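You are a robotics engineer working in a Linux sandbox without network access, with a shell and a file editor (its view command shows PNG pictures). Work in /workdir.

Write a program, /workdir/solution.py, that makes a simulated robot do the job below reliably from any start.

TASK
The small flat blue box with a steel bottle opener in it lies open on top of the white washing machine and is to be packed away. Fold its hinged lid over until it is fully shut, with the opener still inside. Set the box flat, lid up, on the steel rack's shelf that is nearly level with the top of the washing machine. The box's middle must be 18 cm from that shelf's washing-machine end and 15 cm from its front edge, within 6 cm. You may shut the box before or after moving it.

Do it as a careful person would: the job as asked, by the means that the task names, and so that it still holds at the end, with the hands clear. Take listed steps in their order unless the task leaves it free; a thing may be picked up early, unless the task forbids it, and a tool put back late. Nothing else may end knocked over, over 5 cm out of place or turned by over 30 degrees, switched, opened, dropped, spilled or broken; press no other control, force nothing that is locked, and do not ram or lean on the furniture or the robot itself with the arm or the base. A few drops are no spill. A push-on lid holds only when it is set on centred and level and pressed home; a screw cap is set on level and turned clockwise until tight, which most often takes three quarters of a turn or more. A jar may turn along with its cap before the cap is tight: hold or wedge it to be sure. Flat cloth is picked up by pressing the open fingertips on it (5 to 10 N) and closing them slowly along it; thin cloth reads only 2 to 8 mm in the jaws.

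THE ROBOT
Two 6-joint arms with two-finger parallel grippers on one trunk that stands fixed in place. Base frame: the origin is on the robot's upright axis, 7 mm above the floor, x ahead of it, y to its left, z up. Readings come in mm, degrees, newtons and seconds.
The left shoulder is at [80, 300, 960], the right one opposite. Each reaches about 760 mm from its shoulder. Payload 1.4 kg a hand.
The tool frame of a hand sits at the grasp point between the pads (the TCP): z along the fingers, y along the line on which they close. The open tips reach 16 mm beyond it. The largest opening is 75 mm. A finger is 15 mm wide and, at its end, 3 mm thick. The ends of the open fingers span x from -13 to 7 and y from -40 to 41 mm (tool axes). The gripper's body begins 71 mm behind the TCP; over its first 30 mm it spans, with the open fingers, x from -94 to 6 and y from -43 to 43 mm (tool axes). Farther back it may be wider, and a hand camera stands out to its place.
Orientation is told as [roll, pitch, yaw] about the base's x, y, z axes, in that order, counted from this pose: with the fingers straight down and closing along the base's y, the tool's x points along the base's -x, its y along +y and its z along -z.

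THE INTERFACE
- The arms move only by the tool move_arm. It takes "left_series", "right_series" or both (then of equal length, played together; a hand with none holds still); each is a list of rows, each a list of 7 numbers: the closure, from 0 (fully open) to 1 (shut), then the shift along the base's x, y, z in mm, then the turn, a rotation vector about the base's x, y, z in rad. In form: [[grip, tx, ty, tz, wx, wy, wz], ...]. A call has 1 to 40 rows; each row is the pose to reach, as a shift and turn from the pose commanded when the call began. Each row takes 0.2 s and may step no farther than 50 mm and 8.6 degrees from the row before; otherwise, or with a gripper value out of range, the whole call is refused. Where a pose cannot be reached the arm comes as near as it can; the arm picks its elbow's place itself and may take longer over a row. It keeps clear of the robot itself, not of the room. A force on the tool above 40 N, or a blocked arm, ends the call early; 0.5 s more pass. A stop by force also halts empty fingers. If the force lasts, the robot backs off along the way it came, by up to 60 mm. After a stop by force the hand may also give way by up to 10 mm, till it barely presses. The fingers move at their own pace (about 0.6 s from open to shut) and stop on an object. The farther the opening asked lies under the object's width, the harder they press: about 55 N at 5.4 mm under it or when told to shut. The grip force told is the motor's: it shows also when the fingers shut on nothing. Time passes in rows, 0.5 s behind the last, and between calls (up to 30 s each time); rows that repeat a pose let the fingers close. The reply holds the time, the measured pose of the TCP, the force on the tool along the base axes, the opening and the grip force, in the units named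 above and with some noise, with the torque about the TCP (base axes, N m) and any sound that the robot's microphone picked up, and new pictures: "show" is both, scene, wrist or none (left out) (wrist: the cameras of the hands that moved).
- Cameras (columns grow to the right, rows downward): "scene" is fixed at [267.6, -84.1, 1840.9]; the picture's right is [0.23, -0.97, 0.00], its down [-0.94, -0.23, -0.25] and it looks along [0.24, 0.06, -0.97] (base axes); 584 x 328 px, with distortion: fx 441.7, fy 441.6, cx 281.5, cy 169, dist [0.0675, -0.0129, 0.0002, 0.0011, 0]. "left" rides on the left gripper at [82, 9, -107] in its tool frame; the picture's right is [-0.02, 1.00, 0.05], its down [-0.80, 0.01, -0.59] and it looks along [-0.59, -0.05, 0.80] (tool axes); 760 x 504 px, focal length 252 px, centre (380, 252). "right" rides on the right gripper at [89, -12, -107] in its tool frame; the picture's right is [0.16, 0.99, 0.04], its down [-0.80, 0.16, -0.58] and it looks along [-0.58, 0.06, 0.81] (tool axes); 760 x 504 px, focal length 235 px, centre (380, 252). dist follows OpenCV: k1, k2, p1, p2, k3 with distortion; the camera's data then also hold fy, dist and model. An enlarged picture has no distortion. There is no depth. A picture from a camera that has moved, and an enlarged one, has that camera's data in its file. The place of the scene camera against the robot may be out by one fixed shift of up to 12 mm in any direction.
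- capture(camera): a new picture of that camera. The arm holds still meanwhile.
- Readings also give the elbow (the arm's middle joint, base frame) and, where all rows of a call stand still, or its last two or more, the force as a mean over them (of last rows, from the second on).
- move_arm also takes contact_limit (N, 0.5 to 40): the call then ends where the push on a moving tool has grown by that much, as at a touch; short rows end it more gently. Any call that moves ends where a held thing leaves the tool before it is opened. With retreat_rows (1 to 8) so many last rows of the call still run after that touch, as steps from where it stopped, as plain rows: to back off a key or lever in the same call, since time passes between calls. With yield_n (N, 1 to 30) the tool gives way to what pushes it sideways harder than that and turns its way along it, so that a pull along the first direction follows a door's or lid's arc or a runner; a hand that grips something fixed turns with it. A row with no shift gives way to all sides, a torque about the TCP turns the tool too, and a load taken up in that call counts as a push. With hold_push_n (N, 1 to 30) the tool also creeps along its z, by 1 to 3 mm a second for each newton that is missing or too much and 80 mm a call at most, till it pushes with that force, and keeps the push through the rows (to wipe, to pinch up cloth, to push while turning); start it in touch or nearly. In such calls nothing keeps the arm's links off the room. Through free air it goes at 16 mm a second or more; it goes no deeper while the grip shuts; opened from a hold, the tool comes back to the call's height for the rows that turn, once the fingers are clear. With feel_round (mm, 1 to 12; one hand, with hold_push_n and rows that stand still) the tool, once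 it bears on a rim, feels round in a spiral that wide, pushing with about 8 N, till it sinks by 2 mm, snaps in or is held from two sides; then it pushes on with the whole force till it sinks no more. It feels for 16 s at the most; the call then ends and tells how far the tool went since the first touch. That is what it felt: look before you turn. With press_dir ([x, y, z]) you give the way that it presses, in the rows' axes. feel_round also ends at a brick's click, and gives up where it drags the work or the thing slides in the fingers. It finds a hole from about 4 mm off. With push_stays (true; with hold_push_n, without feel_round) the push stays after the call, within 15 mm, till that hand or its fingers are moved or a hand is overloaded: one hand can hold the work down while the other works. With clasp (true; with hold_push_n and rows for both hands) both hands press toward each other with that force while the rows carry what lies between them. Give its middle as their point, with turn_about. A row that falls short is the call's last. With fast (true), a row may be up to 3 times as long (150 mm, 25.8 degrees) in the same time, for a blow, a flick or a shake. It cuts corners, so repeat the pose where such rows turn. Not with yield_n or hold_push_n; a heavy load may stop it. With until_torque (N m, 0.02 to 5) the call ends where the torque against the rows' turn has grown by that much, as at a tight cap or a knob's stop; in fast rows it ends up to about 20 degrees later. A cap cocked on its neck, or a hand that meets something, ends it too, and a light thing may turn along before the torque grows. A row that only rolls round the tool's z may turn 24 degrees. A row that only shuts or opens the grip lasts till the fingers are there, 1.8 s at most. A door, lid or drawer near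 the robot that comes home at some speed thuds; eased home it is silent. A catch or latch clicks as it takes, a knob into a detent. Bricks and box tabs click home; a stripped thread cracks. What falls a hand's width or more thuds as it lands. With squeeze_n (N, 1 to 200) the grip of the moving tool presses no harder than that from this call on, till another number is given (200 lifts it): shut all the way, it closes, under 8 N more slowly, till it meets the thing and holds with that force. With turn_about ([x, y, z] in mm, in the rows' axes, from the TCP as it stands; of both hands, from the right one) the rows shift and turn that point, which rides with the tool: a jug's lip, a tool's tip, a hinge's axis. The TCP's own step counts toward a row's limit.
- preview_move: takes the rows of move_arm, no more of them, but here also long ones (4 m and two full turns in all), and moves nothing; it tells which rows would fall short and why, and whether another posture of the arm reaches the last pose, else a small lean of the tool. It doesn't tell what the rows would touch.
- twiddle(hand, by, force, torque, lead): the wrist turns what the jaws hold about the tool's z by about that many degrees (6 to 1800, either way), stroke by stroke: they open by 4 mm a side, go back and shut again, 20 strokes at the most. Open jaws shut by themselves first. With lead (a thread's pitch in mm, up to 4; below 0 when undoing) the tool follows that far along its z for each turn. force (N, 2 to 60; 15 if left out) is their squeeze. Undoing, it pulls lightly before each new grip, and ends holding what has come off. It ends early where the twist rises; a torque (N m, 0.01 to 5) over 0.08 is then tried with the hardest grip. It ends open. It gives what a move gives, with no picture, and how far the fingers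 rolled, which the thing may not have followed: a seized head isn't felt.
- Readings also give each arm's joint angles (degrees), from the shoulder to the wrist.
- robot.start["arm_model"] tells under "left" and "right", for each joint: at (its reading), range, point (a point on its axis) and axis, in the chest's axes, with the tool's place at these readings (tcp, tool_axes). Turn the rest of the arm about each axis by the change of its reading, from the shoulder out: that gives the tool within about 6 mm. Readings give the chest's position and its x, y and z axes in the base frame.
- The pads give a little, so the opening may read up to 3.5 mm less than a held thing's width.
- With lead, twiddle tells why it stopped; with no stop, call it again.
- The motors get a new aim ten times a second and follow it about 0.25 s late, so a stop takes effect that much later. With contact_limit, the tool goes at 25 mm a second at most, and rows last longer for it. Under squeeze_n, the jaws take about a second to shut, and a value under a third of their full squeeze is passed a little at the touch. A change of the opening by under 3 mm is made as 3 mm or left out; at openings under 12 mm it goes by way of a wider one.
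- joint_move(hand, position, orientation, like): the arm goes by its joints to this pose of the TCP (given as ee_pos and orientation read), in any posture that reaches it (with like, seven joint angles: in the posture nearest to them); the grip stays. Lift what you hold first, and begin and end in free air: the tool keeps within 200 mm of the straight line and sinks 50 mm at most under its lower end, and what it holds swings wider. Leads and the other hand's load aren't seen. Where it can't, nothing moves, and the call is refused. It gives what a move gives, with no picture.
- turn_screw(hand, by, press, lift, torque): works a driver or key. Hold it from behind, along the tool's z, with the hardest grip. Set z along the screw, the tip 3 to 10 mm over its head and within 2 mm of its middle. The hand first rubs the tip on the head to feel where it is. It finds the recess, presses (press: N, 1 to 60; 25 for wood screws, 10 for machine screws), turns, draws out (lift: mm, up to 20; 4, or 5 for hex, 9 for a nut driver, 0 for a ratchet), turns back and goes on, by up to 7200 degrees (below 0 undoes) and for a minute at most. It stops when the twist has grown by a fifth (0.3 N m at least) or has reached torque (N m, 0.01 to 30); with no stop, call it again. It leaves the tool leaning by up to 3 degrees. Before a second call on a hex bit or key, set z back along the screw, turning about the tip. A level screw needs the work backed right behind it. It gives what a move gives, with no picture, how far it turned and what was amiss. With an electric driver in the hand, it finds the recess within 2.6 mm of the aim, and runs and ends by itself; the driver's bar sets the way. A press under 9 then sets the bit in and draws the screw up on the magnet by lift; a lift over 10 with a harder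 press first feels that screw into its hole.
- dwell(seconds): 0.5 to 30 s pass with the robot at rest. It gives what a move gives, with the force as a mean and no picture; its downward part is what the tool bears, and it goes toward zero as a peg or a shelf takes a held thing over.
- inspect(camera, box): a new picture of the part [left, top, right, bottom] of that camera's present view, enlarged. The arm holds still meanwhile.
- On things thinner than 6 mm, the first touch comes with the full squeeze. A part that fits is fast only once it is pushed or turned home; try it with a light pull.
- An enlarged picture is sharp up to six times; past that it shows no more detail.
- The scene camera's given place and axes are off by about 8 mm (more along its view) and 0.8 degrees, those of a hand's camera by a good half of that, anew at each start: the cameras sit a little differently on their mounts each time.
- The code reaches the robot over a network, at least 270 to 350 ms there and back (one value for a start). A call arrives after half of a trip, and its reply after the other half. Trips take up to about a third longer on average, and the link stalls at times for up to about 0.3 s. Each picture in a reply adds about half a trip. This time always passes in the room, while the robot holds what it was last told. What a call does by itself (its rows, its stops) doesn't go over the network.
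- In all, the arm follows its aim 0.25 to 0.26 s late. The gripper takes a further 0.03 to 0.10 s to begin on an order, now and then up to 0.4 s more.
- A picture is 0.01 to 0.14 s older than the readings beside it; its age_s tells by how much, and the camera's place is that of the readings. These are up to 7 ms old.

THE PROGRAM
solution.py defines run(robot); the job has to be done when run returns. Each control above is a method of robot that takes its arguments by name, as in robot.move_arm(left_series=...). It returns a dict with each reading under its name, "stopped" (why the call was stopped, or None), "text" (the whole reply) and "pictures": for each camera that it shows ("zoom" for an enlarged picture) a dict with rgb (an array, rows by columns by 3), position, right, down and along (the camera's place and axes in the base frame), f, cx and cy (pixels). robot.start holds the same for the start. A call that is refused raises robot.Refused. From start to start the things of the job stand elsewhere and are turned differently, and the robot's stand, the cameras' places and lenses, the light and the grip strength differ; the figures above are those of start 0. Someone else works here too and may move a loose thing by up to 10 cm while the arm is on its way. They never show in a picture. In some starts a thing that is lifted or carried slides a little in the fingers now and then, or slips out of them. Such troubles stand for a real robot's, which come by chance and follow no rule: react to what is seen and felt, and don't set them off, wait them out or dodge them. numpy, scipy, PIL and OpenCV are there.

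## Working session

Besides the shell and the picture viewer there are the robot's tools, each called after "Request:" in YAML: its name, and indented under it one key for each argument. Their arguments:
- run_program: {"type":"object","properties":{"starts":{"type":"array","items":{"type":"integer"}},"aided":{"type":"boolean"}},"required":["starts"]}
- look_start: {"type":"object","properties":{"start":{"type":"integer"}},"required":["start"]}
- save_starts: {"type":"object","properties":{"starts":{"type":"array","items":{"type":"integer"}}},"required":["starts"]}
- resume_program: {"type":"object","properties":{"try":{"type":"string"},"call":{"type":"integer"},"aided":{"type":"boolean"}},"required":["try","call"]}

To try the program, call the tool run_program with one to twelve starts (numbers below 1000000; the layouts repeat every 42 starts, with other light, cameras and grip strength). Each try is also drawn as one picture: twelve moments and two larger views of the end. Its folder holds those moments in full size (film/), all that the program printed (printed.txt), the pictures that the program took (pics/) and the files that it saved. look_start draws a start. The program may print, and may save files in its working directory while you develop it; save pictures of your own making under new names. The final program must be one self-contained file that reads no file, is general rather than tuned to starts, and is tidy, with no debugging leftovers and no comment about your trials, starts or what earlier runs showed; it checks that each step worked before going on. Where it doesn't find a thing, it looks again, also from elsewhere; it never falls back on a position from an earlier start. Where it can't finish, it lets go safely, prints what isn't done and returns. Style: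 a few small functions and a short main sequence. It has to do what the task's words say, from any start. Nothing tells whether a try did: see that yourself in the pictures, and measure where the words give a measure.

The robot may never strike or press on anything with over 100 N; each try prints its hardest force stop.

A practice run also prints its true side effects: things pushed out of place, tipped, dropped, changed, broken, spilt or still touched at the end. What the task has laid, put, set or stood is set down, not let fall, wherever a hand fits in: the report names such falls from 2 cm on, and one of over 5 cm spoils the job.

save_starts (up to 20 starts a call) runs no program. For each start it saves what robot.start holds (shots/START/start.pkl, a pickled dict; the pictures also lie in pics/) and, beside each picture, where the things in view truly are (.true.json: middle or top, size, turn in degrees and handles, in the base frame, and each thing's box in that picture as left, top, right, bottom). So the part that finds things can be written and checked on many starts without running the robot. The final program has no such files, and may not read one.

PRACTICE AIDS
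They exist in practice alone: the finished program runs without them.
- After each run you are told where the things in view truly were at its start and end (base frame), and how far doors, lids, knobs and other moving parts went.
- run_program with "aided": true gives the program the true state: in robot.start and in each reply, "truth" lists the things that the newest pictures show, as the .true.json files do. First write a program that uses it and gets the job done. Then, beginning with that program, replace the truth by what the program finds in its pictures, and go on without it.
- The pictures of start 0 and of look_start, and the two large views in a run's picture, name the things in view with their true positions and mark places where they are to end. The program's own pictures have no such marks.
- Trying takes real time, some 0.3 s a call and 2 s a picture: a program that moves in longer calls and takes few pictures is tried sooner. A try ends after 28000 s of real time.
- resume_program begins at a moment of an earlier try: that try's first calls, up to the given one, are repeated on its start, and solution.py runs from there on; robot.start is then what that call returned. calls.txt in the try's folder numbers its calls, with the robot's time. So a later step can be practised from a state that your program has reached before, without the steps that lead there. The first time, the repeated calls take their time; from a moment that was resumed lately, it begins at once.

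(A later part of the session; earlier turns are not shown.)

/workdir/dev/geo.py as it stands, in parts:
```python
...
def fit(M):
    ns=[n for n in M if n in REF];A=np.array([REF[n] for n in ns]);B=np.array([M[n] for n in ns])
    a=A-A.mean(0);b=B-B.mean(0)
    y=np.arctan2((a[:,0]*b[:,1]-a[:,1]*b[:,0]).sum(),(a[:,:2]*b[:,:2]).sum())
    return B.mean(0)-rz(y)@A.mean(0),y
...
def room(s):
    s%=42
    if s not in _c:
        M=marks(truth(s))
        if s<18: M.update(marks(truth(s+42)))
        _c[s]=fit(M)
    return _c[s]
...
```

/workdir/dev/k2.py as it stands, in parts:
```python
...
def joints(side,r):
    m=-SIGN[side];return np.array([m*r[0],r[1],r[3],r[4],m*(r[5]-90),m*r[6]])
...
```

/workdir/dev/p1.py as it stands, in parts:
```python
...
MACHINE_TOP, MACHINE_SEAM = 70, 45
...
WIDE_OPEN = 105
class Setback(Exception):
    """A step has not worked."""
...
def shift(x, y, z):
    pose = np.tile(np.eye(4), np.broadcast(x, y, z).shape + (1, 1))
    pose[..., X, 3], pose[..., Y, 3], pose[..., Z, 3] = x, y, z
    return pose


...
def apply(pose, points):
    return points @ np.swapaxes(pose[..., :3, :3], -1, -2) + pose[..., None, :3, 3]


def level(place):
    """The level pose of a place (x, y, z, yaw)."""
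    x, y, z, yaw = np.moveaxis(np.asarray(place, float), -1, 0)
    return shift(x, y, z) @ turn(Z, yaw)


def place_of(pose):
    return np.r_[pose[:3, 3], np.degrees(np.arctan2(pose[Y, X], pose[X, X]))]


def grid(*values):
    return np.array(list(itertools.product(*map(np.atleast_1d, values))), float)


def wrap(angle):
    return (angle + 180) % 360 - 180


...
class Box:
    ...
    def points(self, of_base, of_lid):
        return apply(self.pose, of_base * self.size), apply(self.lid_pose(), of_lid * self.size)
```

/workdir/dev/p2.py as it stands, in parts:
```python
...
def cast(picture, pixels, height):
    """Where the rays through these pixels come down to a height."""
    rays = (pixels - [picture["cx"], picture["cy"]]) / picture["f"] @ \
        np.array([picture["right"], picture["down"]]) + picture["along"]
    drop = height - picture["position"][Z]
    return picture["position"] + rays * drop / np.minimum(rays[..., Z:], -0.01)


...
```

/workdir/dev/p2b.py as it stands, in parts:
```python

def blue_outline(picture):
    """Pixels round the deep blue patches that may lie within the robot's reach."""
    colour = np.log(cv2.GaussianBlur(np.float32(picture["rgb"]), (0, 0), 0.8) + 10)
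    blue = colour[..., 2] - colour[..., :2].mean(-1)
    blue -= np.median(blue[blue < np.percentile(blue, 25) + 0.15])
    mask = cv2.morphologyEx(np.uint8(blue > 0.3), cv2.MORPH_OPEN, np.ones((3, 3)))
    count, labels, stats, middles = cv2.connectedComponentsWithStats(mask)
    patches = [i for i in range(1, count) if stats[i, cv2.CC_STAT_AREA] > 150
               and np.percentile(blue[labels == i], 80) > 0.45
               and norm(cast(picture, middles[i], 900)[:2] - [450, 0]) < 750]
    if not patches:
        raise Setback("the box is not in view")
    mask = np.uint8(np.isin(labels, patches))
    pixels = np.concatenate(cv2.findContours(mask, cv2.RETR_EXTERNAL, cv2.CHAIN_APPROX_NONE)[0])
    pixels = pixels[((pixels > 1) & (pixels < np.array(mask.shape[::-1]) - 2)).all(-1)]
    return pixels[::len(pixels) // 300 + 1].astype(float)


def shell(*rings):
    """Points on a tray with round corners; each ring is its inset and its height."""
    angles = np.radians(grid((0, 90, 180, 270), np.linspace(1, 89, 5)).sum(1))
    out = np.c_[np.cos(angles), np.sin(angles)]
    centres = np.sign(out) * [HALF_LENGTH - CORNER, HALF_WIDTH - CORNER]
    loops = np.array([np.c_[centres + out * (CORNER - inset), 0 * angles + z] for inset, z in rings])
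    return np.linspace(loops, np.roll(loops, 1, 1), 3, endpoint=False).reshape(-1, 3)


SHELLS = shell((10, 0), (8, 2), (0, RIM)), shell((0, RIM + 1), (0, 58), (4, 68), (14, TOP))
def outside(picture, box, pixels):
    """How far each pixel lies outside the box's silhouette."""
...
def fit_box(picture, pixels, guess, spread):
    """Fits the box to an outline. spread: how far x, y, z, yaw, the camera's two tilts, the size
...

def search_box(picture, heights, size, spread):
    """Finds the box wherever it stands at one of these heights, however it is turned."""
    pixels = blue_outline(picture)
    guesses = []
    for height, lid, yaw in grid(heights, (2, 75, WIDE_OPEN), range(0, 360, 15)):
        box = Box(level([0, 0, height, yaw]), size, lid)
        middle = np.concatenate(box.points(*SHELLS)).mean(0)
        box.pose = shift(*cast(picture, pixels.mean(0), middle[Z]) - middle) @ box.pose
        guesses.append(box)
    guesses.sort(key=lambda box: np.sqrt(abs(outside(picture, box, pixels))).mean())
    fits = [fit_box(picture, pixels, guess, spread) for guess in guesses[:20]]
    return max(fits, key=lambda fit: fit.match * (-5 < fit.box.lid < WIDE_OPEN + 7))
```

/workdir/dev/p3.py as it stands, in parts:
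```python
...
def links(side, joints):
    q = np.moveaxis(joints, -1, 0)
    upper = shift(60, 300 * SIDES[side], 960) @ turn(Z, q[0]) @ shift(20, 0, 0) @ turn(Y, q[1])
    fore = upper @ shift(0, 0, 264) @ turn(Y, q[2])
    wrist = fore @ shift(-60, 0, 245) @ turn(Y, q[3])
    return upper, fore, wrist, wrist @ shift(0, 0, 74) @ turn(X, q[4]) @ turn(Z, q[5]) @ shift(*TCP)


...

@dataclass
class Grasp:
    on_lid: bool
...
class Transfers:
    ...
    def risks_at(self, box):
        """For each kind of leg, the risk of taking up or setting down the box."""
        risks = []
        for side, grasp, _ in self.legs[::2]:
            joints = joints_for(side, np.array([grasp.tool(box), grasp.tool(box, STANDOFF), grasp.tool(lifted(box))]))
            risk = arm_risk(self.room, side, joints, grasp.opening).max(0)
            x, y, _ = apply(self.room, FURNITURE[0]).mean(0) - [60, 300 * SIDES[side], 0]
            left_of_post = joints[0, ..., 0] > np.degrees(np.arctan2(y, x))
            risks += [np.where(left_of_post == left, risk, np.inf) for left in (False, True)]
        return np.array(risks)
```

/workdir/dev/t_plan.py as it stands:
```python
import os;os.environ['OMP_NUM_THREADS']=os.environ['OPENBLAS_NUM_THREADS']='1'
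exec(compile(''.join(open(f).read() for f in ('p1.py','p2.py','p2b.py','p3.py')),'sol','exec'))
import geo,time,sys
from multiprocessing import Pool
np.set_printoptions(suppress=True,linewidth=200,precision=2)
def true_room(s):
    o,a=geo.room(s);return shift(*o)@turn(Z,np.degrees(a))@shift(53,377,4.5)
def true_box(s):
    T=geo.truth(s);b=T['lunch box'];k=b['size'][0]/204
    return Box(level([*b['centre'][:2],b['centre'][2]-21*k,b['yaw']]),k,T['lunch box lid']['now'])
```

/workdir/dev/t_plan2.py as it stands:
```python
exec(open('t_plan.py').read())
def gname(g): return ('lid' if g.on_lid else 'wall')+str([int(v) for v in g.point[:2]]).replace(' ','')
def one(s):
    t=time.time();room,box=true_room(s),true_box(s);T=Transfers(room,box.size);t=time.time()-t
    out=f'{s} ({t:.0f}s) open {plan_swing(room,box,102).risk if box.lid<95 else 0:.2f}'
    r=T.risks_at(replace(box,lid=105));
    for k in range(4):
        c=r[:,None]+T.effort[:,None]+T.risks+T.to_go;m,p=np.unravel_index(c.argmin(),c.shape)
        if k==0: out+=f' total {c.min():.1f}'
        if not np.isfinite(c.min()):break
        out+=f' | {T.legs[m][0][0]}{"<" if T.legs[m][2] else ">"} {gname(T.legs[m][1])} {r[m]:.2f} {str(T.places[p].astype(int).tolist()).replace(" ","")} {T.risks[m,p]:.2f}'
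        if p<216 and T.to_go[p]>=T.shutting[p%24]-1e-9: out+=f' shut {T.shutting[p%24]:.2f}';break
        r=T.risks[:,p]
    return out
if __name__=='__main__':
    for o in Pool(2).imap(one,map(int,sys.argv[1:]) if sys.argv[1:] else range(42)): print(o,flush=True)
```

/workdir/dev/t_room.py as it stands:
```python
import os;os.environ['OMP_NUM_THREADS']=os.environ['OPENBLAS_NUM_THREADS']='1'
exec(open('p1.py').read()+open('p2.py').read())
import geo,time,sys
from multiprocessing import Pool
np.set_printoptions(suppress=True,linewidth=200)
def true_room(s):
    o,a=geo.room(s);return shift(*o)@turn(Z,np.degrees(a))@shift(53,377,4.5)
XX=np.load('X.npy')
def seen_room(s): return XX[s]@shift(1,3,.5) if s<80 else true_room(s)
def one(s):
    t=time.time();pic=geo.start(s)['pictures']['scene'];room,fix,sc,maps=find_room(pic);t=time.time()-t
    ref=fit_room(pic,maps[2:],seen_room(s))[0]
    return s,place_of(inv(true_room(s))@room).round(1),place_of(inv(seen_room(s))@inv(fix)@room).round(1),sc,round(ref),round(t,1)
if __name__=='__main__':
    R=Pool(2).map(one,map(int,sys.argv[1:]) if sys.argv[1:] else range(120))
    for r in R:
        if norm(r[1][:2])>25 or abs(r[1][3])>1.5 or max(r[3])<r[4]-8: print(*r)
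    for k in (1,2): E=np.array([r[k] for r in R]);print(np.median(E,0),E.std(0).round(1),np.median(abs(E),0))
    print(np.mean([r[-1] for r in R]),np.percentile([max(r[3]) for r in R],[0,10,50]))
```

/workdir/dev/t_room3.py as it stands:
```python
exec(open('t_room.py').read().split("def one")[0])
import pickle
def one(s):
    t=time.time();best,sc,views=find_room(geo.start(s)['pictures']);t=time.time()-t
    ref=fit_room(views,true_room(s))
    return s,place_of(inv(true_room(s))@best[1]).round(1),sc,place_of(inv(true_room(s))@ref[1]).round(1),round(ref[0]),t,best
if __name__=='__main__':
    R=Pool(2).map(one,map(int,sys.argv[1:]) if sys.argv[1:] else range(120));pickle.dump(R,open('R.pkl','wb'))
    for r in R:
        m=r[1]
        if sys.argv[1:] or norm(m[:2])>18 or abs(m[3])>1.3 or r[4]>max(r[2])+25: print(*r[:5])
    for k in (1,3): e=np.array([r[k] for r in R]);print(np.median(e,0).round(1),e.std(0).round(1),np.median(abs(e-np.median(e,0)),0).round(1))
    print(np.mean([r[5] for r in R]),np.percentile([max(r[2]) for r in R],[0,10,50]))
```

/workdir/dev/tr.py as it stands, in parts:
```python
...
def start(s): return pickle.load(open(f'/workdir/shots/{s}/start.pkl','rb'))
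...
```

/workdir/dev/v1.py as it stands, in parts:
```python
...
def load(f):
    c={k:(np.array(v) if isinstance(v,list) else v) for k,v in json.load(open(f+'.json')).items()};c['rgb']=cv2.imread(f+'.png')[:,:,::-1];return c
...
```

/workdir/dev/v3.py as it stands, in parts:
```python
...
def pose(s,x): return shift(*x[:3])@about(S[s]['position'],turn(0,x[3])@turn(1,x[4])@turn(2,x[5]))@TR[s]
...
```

```bash
cd /workdir/dev && python - <<'E'
s=open('p3.py').read()
a=s.index('            x, y, _ = apply(self.room, FURNITURE[0])');b=s.index('            risks += [')
s=s[:a]+s[b:]
s=s.replace('np.where(left_of_post == left, risk, np.inf) for left in (False, True)]','np.where(left, np.inf, risk), np.where(left, risk, np.inf)]').replace('            risks += [','            left = left_of_post(self.room, side, joints[0], box)\n            risks += [')
s=s.replace('''@dataclass
class Stroke''','''def left_of_post(room, side, joints, box):
    """Whether the arm passes left of the post on its way to the box."""
    chain = np.array([(inv(room) @ frame)[..., :2, 3] for frame in (*links(side, joints), box.pose)])
    chain = (chain - FURNITURE[0, :, :2].mean(0)) @ [1, 1j]
    return np.angle(chain[1:] * chain[:-1].conj()).sum(0) < 0


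@dataclass
class Stroke''')
open('p3.py','w').write(s)
E
time python t_plan2.py; cat room.log
```

```text
0 (4s) open 0.03 total 3.0 | r> wall[-55,-64] 0.05 [210,-150,70,-30] 0.07 | l< lid[-77,-15] 0.38 [150,165,0,15] 0.02 shut 0.09
1 (5s) open 0.00 total 2.8 | l> wall[-55,-64] 0.04 [120,-195,70,-60] 0.16 | l< lid[-70,-35] 0.07 [150,165,0,0] 0.02 shut 0.10
2 (4s) open 0.01 total 2.8 | r> wall[99,-25] 0.13 [165,-150,70,-45] 0.13 | l< lid[-77,-15] 0.03 [150,165,0,15] 0.02 shut 0.07
3 (3s) open 0.08 total 4.2 | r> lid[70,-35] 0.00 [160,70,0,-150] 0.28 | l< wall[55,-64] 0.44 [135,165,0,165] 0.17 shut 0.68
4 (3s) open 0.02 total 4.2 | r> wall[-99,-25] 0.05 [120,-150,70,-45] 0.84 | l< lid[-77,-15] 0.83 [150,165,0,45] 0.02 shut 0.09
5 (4s) open 0.02 total 2.6 | r> wall[99,-25] 0.04 [165,-150,70,-45] 0.06 | l< lid[-70,-35] 0.02 [150,165,0,15] 0.02 shut 0.08
6 (4s) open 0.01 total 3.0 | l> wall[55,-64] 0.04 [165,-150,70,-150] 0.30 | l< wall[-99,-25] 0.12 [150,165,0,-135] 0.16 shut 0.40
7 (3s) open 0.12 total 3.5 | r> wall[-55,-64] 0.23 [210,-150,70,-30] 0.20 | l< lid[-77,-15] 0.59 [150,165,0,45] 0.02 shut 0.11
8 (4s) open 0.00 total 4.2 | r> lid[-70,-35] 0.16 [30,-240,70,60] 0.02 | r> wall[-55,-64] 0.05 [210,-150,70,-30] 0.05 | l< lid[-70,-35] 0.05 [150,165,0,30] 0.02 shut 0.07
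9 (4s) open 0.02 total 2.7 | r> wall[99,-25] 0.06 [120,-150,70,-60] 0.09 | l< lid[-77,-15] 0.05 [150,165,0,15] 0.02 shut 0.10
10 (4s) open 0.02 total 2.8 | r> wall[-99,-25] 0.19 [165,-195,70,-60] 0.08 | l< lid[-77,-15] 0.04 [150,165,0,45] 0.02 shut 0.09
11 (4s) open 0.01 total 2.8 | r> lid[70,-35] 0.00 [205,115,0,-150] 0.18 | l< wall[55,-64] 0.06 [150,165,0,150] 0.06 shut 0.09
12 (4s) open 0.03 total 3.9 | l> wall[55,-64] 0.54 [120,-195,70,-165] 0.11 | l< wall[-99,-25] 0.66 [150,165,0,-135] 0.24 shut 0.31
13 (4s) open 0.02 total 2.2 | r> lid[70,-35] 0.00 [150,165,0,-120] 0.12 shut 0.70
14 (5s) open 0.29 total 2.8 | r> lid[70,-35] 0.00 [205,115,0,-150] 0.17 | l< wall[55,-64] 0.06 [150,165,0,135] 0.06 shut 0.15
15 (4s) open 0.02 total 2.6 | r> wall[99,5] 0.04 [120,-195,70,-60] 0.05 | l< lid[-77,-15] 0.05 [150,165,0,30] 0.02 shut 0.07
16 (4s) open 0.04 total 3.2 | l> wall[-55,-64] 0.06 [165,-195,70,-45] 0.47 | l< lid[-70,-35] 0.11 [150,165,0,-30] 0.02 shut 0.11
17 (4s) open 0.00 total 2.7 | r> lid[70,-35] 0.01 [205,115,0,-150] 0.09 | l< wall[55,-64] 0.05 [150,165,0,135] 0.05 shut 0.07
18 (4s) open 0.47 total 4.1 | r> lid[-70,-35] 0.06 [30,-285,70,0] 0.02 | r> wall[-99,-25] 0.05 [210,-150,70,-45] 0.07 | l< lid[-77,-15] 0.02 [150,165,0,45] 0.03 shut 0.09
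19 (3s) open 0.81 total 5.0 | l> lid[70,-35] 0.04 [30,-195,70,135] 0.02 | r> lid[70,-35] 0.02 [205,70,0,-165] 0.79 | l< wall[55,-64] 0.13 [150,165,0,150] 0.07 shut 0.14
20 (4s) open 0.00 total 2.6 | r> wall[-99,-25] 0.02 [255,-150,70,-30] 0.05 | l< lid[-70,-35] 0.02 [150,165,0,45] 0.02 shut 0.08
21 (4s) open 0.02 total 3.0 | r> wall[-55,-64] 0.05 [210,-150,70,-30] 0.06 | l< lid[-77,-15] 0.35 [150,165,0,45] 0.02 shut 0.08
22 (3s) open 0.01 total 2.9 | l> wall[-55,-64] 0.09 [210,-150,70,-30] 0.13 | l< lid[-70,-35] 0.13 [150,165,0,30] 0.02 shut 0.08
23 (4s) open 0.53 total 4.3 | r> lid[-70,-35] 0.07 [30,-285,70,30] 0.02 | r> wall[-55,-64] 0.06 [210,-150,70,-30] 0.15 | l< lid[-70,-35] 0.09 [150,165,0,45] 0.02 shut 0.07
24 (4s) open 0.00 total 2.7 | r> wall[-55,-64] 0.04 [210,-150,70,-30] 0.05 | l< lid[-77,-15] 0.14 [150,165,0,15] 0.02 shut 0.08
25 (4s) open 0.11 total 2.7 | r> lid[70,-35] 0.00 [205,70,0,-165] 0.07 | l< wall[55,-64] 0.07 [150,165,0,120] 0.07 shut 0.07
26 (3s) open 0.70 total 6.3 | r> lid[70,-35] 0.15 [30,-285,70,-180] 0.03 | r> wall[55,-64] 0.07 [30,-240,70,-75] 0.07 | l> wall[-55,-64] 0.05 [120,-150,70,-45] 0.30 | l< lid[-77,-15] 0.70 [150,165,0,30] 0.02 shut 0.09
27 (4s) open 1.44 total 4.2 | l> lid[70,-35] 0.01 [30,-195,70,150] 0.02 | r> lid[70,-35] 0.02 [250,70,0,-165] 0.14 | l< wall[55,-64] 0.08 [150,165,0,135] 0.05 shut 0.06
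28 (4s) open 0.02 total 2.8 | r> wall[-55,-64] 0.04 [210,-150,70,-30] 0.16 | l< lid[-70,-35] 0.12 [150,165,0,45] 0.02 shut 0.08
29 (4s) open 0.03 total 2.7 | r> wall[-55,-64] 0.03 [75,-195,70,-75] 0.07 | l< lid[-77,-15] 0.05 [150,165,0,30] 0.02 shut 0.08
30 (4s) open 0.07 total 2.7 | r> wall[-55,-64] 0.13 [255,-150,70,-30] 0.07 | l< lid[-77,-15] 0.03 [150,165,0,30] 0.02 shut 0.10
31 (4s) open 0.02 total 2.7 | r> wall[-99,-25] 0.06 [210,-150,70,-45] 0.07 | l< lid[-77,-15] 0.02 [150,165,0,30] 0.02 shut 0.10
32 (5s) open 0.05 total 2.0 | r> lid[70,-35] 0.01 [150,165,0,-120] 0.30 shut 0.31
33 (5s) open 0.10 total 2.7 | r> wall[-55,-64] 0.07 [255,-150,70,-30] 0.07 | l< lid[-77,-15] 0.03 [150,165,0,30] 0.02 shut 0.10
34 (5s) open 0.02 total 1.5 | l< lid[-70,-35] 0.00 [150,165,0,-30] 0.02 shut 0.13
35 (3s) open 0.76 total inf
36 (5s) open 0.00 total 2.6 | r> lid[-50,-42] 0.01 [165,-150,70,120] 0.05 | l< wall[55,-64] 0.04 [150,165,0,135] 0.05 shut 0.07
37 (4s) open 0.37 total 3.0 | r> lid[-70,-35] 0.01 [210,-150,70,75] 0.02 | l< lid[70,-35] 0.05 [150,165,0,105] 0.03 shut 0.08
38 (4s) open 0.01 total 3.1 | l> wall[-55,-64] 0.07 [120,-150,70,-45] 0.16 | l< lid[-70,-35] 0.28 [150,165,0,0] 0.02 shut 0.13
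39 (4s) open 0.19 total 2.7 | r> lid[70,-35] 0.00 [250,70,0,-165] 0.05 | l< wall[55,-64] 0.07 [150,165,0,120] 0.07 shut 0.08
40 (4s) open 0.81 total 3.2 | r> lid[-70,-35] 0.13 [210,-150,70,75] 0.03 | l< lid[77,-15] 0.07 [150,165,0,105] 0.07 shut 0.08
41 (4s) open 0.38 total 3.7 | l> lid[-50,-42] 0.01 [165,-150,70,105] 0.14 | l< wall[55,-64] 0.67 [150,165,0,120] 0.20 shut 0.32
real	1m29.732s
user	1m27.472s
sys	0m0.878s
```

```bash
cd /workdir/dev && sleep 100; cat room.log; cat > t_blue.py <<'E'
exec(open('t_plan.py').read())
rows=[];oth=[]
for s in range(120):
  for cam in ('scene','left','right'):
    picture=geo.start(s)['pictures'][cam];box=true_box(s);room=true_room(s)
    colour = np.log(cv2.GaussianBlur(np.float32(picture["rgb"]), (0, 0), 0.8) + 10)
    blue = colour[..., 2] - colour[..., :2].mean(-1)
    blue -= np.median(blue[blue < np.percentile(blue, 25) + 0.15])
    mask = cv2.morphologyEx(np.uint8(blue > 0.3), cv2.MORPH_OPEN, np.ones((3, 3)))
    count, labels, stats, middles = cv2.connectedComponentsWithStats(mask)
    for i in range(1,count):
        if stats[i,4]<150: continue
        px=np.argwhere(labels==i)[::10,::-1]
        isbox=np.mean(outside(picture,box,px)<(12 if cam=='scene' else 45))>.5
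        (rows if isbox else oth).append((s,cam,int(stats[i,4]),round(float(np.percentile(blue[labels==i],80)),2),apply(inv(room),cast(picture,middles[i],room[2,3]+100))[0,:2].astype(int).tolist()))
print('box',np.percentile([r[3] for r in rows],[0,2,10,50,90]),sorted(rows,key=lambda r:r[3])[:10])
print('other',len(oth),np.percentile([r[3] for r in oth],[10,50,90,98,100]))
z=[r for r in oth if -120<r[4][0]<520 and -600<r[4][1]<500];print(len(z),sorted(z,key=lambda r:-r[3])[:25])
E
python t_blue.py
```

```text
box [0.32 0.51 0.55 0.65 0.76] [(56, 'left', 160, 0.32, [222, -153]), (25, 'left', 272, 0.43, [83, -150]), (50, 'right', 2101, 0.49, [-23, -231]), (34, 'left', 705, 0.5, [174, -81]), (40, 'right', 1934, 0.5, [38, -295]), (42, 'scene', 154, 0.5, [159, -224]), (67, 'right', 2380, 0.5, [-4, -283]), (111, 'right', 332, 0.5, [42, -323]), (68, 'right', 23828, 0.51, [87, -107]), (84, 'scene', 5421, 0.51, [115, -182])]
other 121 [0.31 0.31 0.34 0.57 0.96]
86 [(20, 'left', 157, 0.36, [-67, 316]), (115, 'left', 39267, 0.35, [-79, 293]), (25, 'left', 39336, 0.34, [-76, 300]), (86, 'left', 287, 0.34, [-114, 373]), (8, 'left', 228, 0.33, [-92, 234]), (9, 'left', 19719, 0.33, [-112, 346]), (37, 'left', 14761, 0.33, [-55, 325]), (86, 'left', 366, 0.33, [-114, 402]), (92, 'left', 25349, 0.33, [-84, 253]), (109, 'left', 34275, 0.33, [-79, 295]), (8, 'left', 13332, 0.32, [-71, 263]), (8, 'left', 6860, 0.32, [-70, 205]), (9, 'left', 1898, 0.32, [-105, 275]), (20, 'left', 398, 0.32, [-42, 327]), (20, 'left', 407, 0.32, [-43, 217]), (37, 'left', 351, 0.32, [-76, 255]), (37, 'left', 9601, 0.32, [-56, 265]), (44, 'left', 988, 0.32, [-89, 339]), (44, 'left', 332, 0.32, [-81, 361]), (44, 'left', 201, 0.32, [-79, 399]), (75, 'left', 243, 0.32, [-95, 379]), (75, 'left', 2511, 0.32, [-75, 291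]), (79, 'left', 791, 0.32, [-54, 346]), (81, 'left', 267, 0.32, [-42, 328]), (86, 'left', 491, 0.32, [-85, 416])]
```

```bash
cd /workdir/dev && python - <<'E'
s=open('p2b.py').read()
a=s.index('def blue_outline');b=s.index('def shell')
s=s[:a]+'''def blue_outline(picture, room):
    """Pixels round the deep blue patches over the washing machine and the shelf."""
    colour = np.log(cv2.GaussianBlur(np.float32(picture["rgb"]), (0, 0), 0.8) + 10)
    blue = colour[..., 2] - colour[..., :2].mean(-1)
    blue -= np.median(blue[blue < np.percentile(blue, 25) + 0.15])
    mask = cv2.dilate(np.uint8(cv2.blur(blue, (3, 3)) > 0.43), np.ones((9, 9))) * (blue > 0.3)
    count, labels, stats, middles = cv2.connectedComponentsWithStats(
        cv2.morphologyEx(mask, cv2.MORPH_OPEN, np.ones((3, 3))))
    spots = apply(inv(room), cast(picture, middles, room[Z, 3] + 100))
    wanted = (stats[:, cv2.CC_STAT_AREA] > 150) & (abs(spots[:, :2] - [200, 0]) < [380, 700]).all(1)
    if not wanted[1:].any():
        raise Setback("the box is not in view")
    mask = np.uint8(wanted[labels] & (labels > 0))
    pixels = np.concatenate(cv2.findContours(mask, cv2.RETR_EXTERNAL, cv2.CHAIN_APPROX_NONE)[0])
    pixels = pixels[((pixels > 1) & (pixels < np.array(mask.shape[::-1]) - 2)).all(-1)]
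    return pixels[::len(pixels) // 300 + 1].astype(float)


'''+s[b:]
a=s.index('def search_box')
s=s[:a]+'''def search_box(picture, room, size, spread):
    """Finds the box wherever it stands, however it is turned."""
    pixels, guesses = blue_outline(picture, room), []
    for height, lid, yaw in grid((0, MACHINE_TOP), (2, 75, WIDE_OPEN), range(0, 360, 15)):
        box = Box(level([0, 0, room[Z, 3] + height, yaw]), size, lid)
        middle = np.concatenate(box.points(*SHELLS)).mean(0)
        box.pose = shift(*cast(picture, pixels.mean(0), middle[Z]) - middle) @ box.pose
        if ((inv(room) @ box.pose)[Y, 3] + 40) * (1 if height else -1) < 60:
            guesses.append(box)
    guesses.sort(key=lambda box: np.sqrt(abs(outside(picture, box, pixels))).mean())
    fits = [fit_box(picture, pixels, guess, spread) for guess in guesses[:24]]
    return max(fits, key=lambda fit: fit.match * (-5 < fit.box.lid < WIDE_OPEN + 7)), fits
'''
open('p2b.py','w').write(s)
E
cat > t_box.py <<'E'
exec(open('t_plan.py').read())
import pickle
R={r[0]:r[-1] for r in pickle.load(open('R.pkl','rb'))}
def righted(picture,error):
    fix=inv(error)
    return {**picture,'position':apply(fix,picture['position'])[0],**{a:fix[:3,:3]@picture[a] for a in ('right','down','along')}}
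def one(s):
    t=time.time();_,room,err=R[s];pic=righted(geo.start(s)['pictures']['scene'],err);tb=true_box(s)
    f,fits=search_box(pic,room,1.03,np.array([99,99,2,30,.1,.1,.05,10]))
    e=lambda f:np.r_[f.box.pose[:3,3]-tb.pose[:3,3],wrap(place_of(f.box.pose)[3]-place_of(tb.pose)[3]),100*(f.box.size-tb.size),f.box.lid-tb.lid]
    return s,e(f).round(1),round(f.match,2),round(max([g.match for g in fits if abs(e(g)[3])>15]+[0]),2),time.time()-t
if __name__=='__main__':
    O=Pool(2).map(one,sorted(R))
    for o in O:
        if norm(o[1][:2])>18 or abs(o[1][3])>4 or o[2]<.7 or o[3]>o[2]-.08: print(*o[:4])
    E=np.array([o[1] for o in O]);print(np.median(E,0),np.median(abs(E-np.median(E,0)),0),np.percentile([o[2] for o in O],[5,50]),np.mean([o[4] for o in O]))
E
cat room.log; pgrep -f t_room3 || time python t_box.py
```

```text
3914
3922
3923
```

```bash
cd /workdir/dev && for i in $(seq 55); do pgrep -f t_room3.py >/dev/null || break; sleep 10; done; ps aux | grep t_room3 | head -3; cat room.log
```

```text
agent     4164  0.0  0.0   4320  2672 ?        S    19:28   0:00 grep t_room3
7 [ -1.7  -3.7 -10.2  -1.4] [416, 402, 368, 288, 217, 357, 435, 442, 377, 442, 457, 401, 462, 373, 459, 444, 431] [  2.3  -4.1 -10.6  -0.6] 457
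34 [ -1.  -20.4  -0.1   0.1] [169, 167, 183, 152, 208, 246, 247, 247, 248, 187, 189, 247, 236, 235, 146, 210, 247] [ -0.9 -20.1   0.3   0.1] 248
45 [-14.4  11.9  -7.5   1.1] [417, 422, 418, 374, 365, 410, 416, 419, 389, 368, 364, 368, 418, 421, 403, 367, 417] [-11.1  10.8  -6.8   0.8] 411
54 [-11.6  17.9   3.3  -0.3] [230, 165, 101, 209, 101, 213, 203, 230, 209, 230, 179, 231, 211, 220, 211, 210, 211] [ 3.8 12.9  1.1 -0.3] 177
75 [10.8 21.3 -4.4 -0.9] [317, 219, 329, 308, 203, 305, 327, 295, 323, 315, 256, 316, 327, 311, 298, 310, 296] [ 2.   5.2 -4.8 -0.4] 314
83 [-74.5   2.8   6.    0.7] [245, 203, 211, 241, 243, 206, 203, 227, 239, 224, 201, 204, 188, 217, 212, 192, 221] [-8.8 -3.8  6.9 -0.8] 267
102 [-6.5 -0.3  2.1 -3.7] [174, 146, 150, 225, 199, 229, 203, 215, 223, 207, 217, 233, 221, 220, 224, 222, 220] [-2.7 -2.2  7.5 -0.1] 268
112 [ 20.1 -13.2  -7.4  -1.8] [214, 161, 89, 234, 136, 250, 250, 234, 251, 243, 237, 251, 238, 250, 252, 250, 239] [ 9.8 -6.8 -5.5 -0.6] 251
113 [ 4.9  9.1  1.4 -1.5] [169, 111, 110, 145, 95, 193, 212, 203, 143, 156, 202, 194, 170, 200, 203, 202, 203] [ 8.2  1.4  1.3 -0.5] 221
[ 1.  -2.  -1.7  0. ] [8.1 6.4 3.7 0.6] [2.4 3.8 2.6 0.3]
[ 1.3 -2.3 -1.8 -0.1] [3.6 5.8 3.8 0.5] [2.2 3.7 2.6 0.3]
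11.336677018801371 [212. 277. 354.]
```

```bash
cd /workdir/dev && time python t_box.py
```

```text
2 [ 62.5  33.6   1.3 -21.6  -4.6  12.7] 0.4 0.4
5 [  48.   -25.    -2.5 -179.5    4.2   21.4] 0.48 0.48
9 [  12.2   -0.6   -4.9 -177.8    3.2    8.8] 0.56 0.56
13 [  15.8   -9.9    3.1 -179.7    5.3  -48.2] 0.52 0.52
17 [-0.4  4.  -3.4  0.4 -1.7  0.4] 0.65 0.47
24 [ -7.   90.   -7.2 179.    9.4   0.7] 0.49 0.49
29 [  35.    27.7   -2.6 -159.6    5.4   14. ] 0.34 0.34
44 [ 5.8  0.4 -5.   1.1 -1.7  0.6] 0.47 0.37
45 [-7.9 18.9 -6.6  1.1 -3.6  1.6] 1.0 0.8
46 [-3.2  6.8  1.3  1.6 -1.4 17.4] 0.94 0.89
47 [  12.6    6.1   -3.8 -178.7    5.5  -60.1] 0.52 0.52
51 [ 47.   -0.5   3.8 179.4   3.4  15.1] 0.53 0.53
53 [  11.   -10.9   -1.5 -178.7    4.6  -55. ] 0.84 0.84
54 [-31.8   3.6   4.5  -1.   -4.7  12.9] 0.88 0.85
55 [ 14.5 -15.1   6.6   0.9   8.9 -61.3] 0.48 0.47
59 [-2.8 -0.9 -1.9 -0.  -0.5  0.2] 0.57 0.35
63 [  6.6  -2.1   3.4 178.7  -0.6 -72.3] 0.76 0.76
66 [-5.4 -3.2 -4.9 -0.3 -0.5  1.6] 0.69 0.59
71 [-34.8 -17.4   4.   -1.   -1.5  16.9] 0.65 0.41
75 [ 9.3 18.3 -3.3 -0.2 -1.1  1.2] 1.0 0.8
80 [-7.1  4.1  1.6  1.  -1.7 -0. ] 0.71 0.65
84 [ 17.6  16.    0.1  -1.1  12.1 -79.8] 0.38 0.37
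86 [ 13.5 -28.3  -3.6 177.3  -5.7  11.1] 0.58 0.58
87 [   1.6   -8.4   -7.5 -178.4    6.6  -66. ] 0.81 0.81
89 [  58.5  -28.6   -7.4 -178.2   12.    19.9] 0.45 0.45
93 [  1.5 -12.1  -3.2 177.6   3.9 -73.3] 0.56 0.56
95 [  18.2   -2.6   -3.4 -178.4    5.4  -64. ] 0.8 0.8
97 [ -19.7    2.9    0.9 -179.5   -1.6  -78.2] 0.63 0.63
101 [-5.  -0.8  1.3  0.4 -1.3  0.5] 0.66 0.51
108 [-0.6  5.4 -0.2 -0.6 -0.1 -0.2] 0.66 0.49
113 [  4.3  23.4   2.6 175.5   5.  -64.5] 0.38 0.38
[ 2.1  -0.65 -0.65  0.   -1.6   1.1 ] [3.65 4.65 2.55 0.6  0.6  0.9 ] [0.48 0.95] 1.4751273949941
real	1m29.828s
user	2m55.494s
sys	0m0.248s
```

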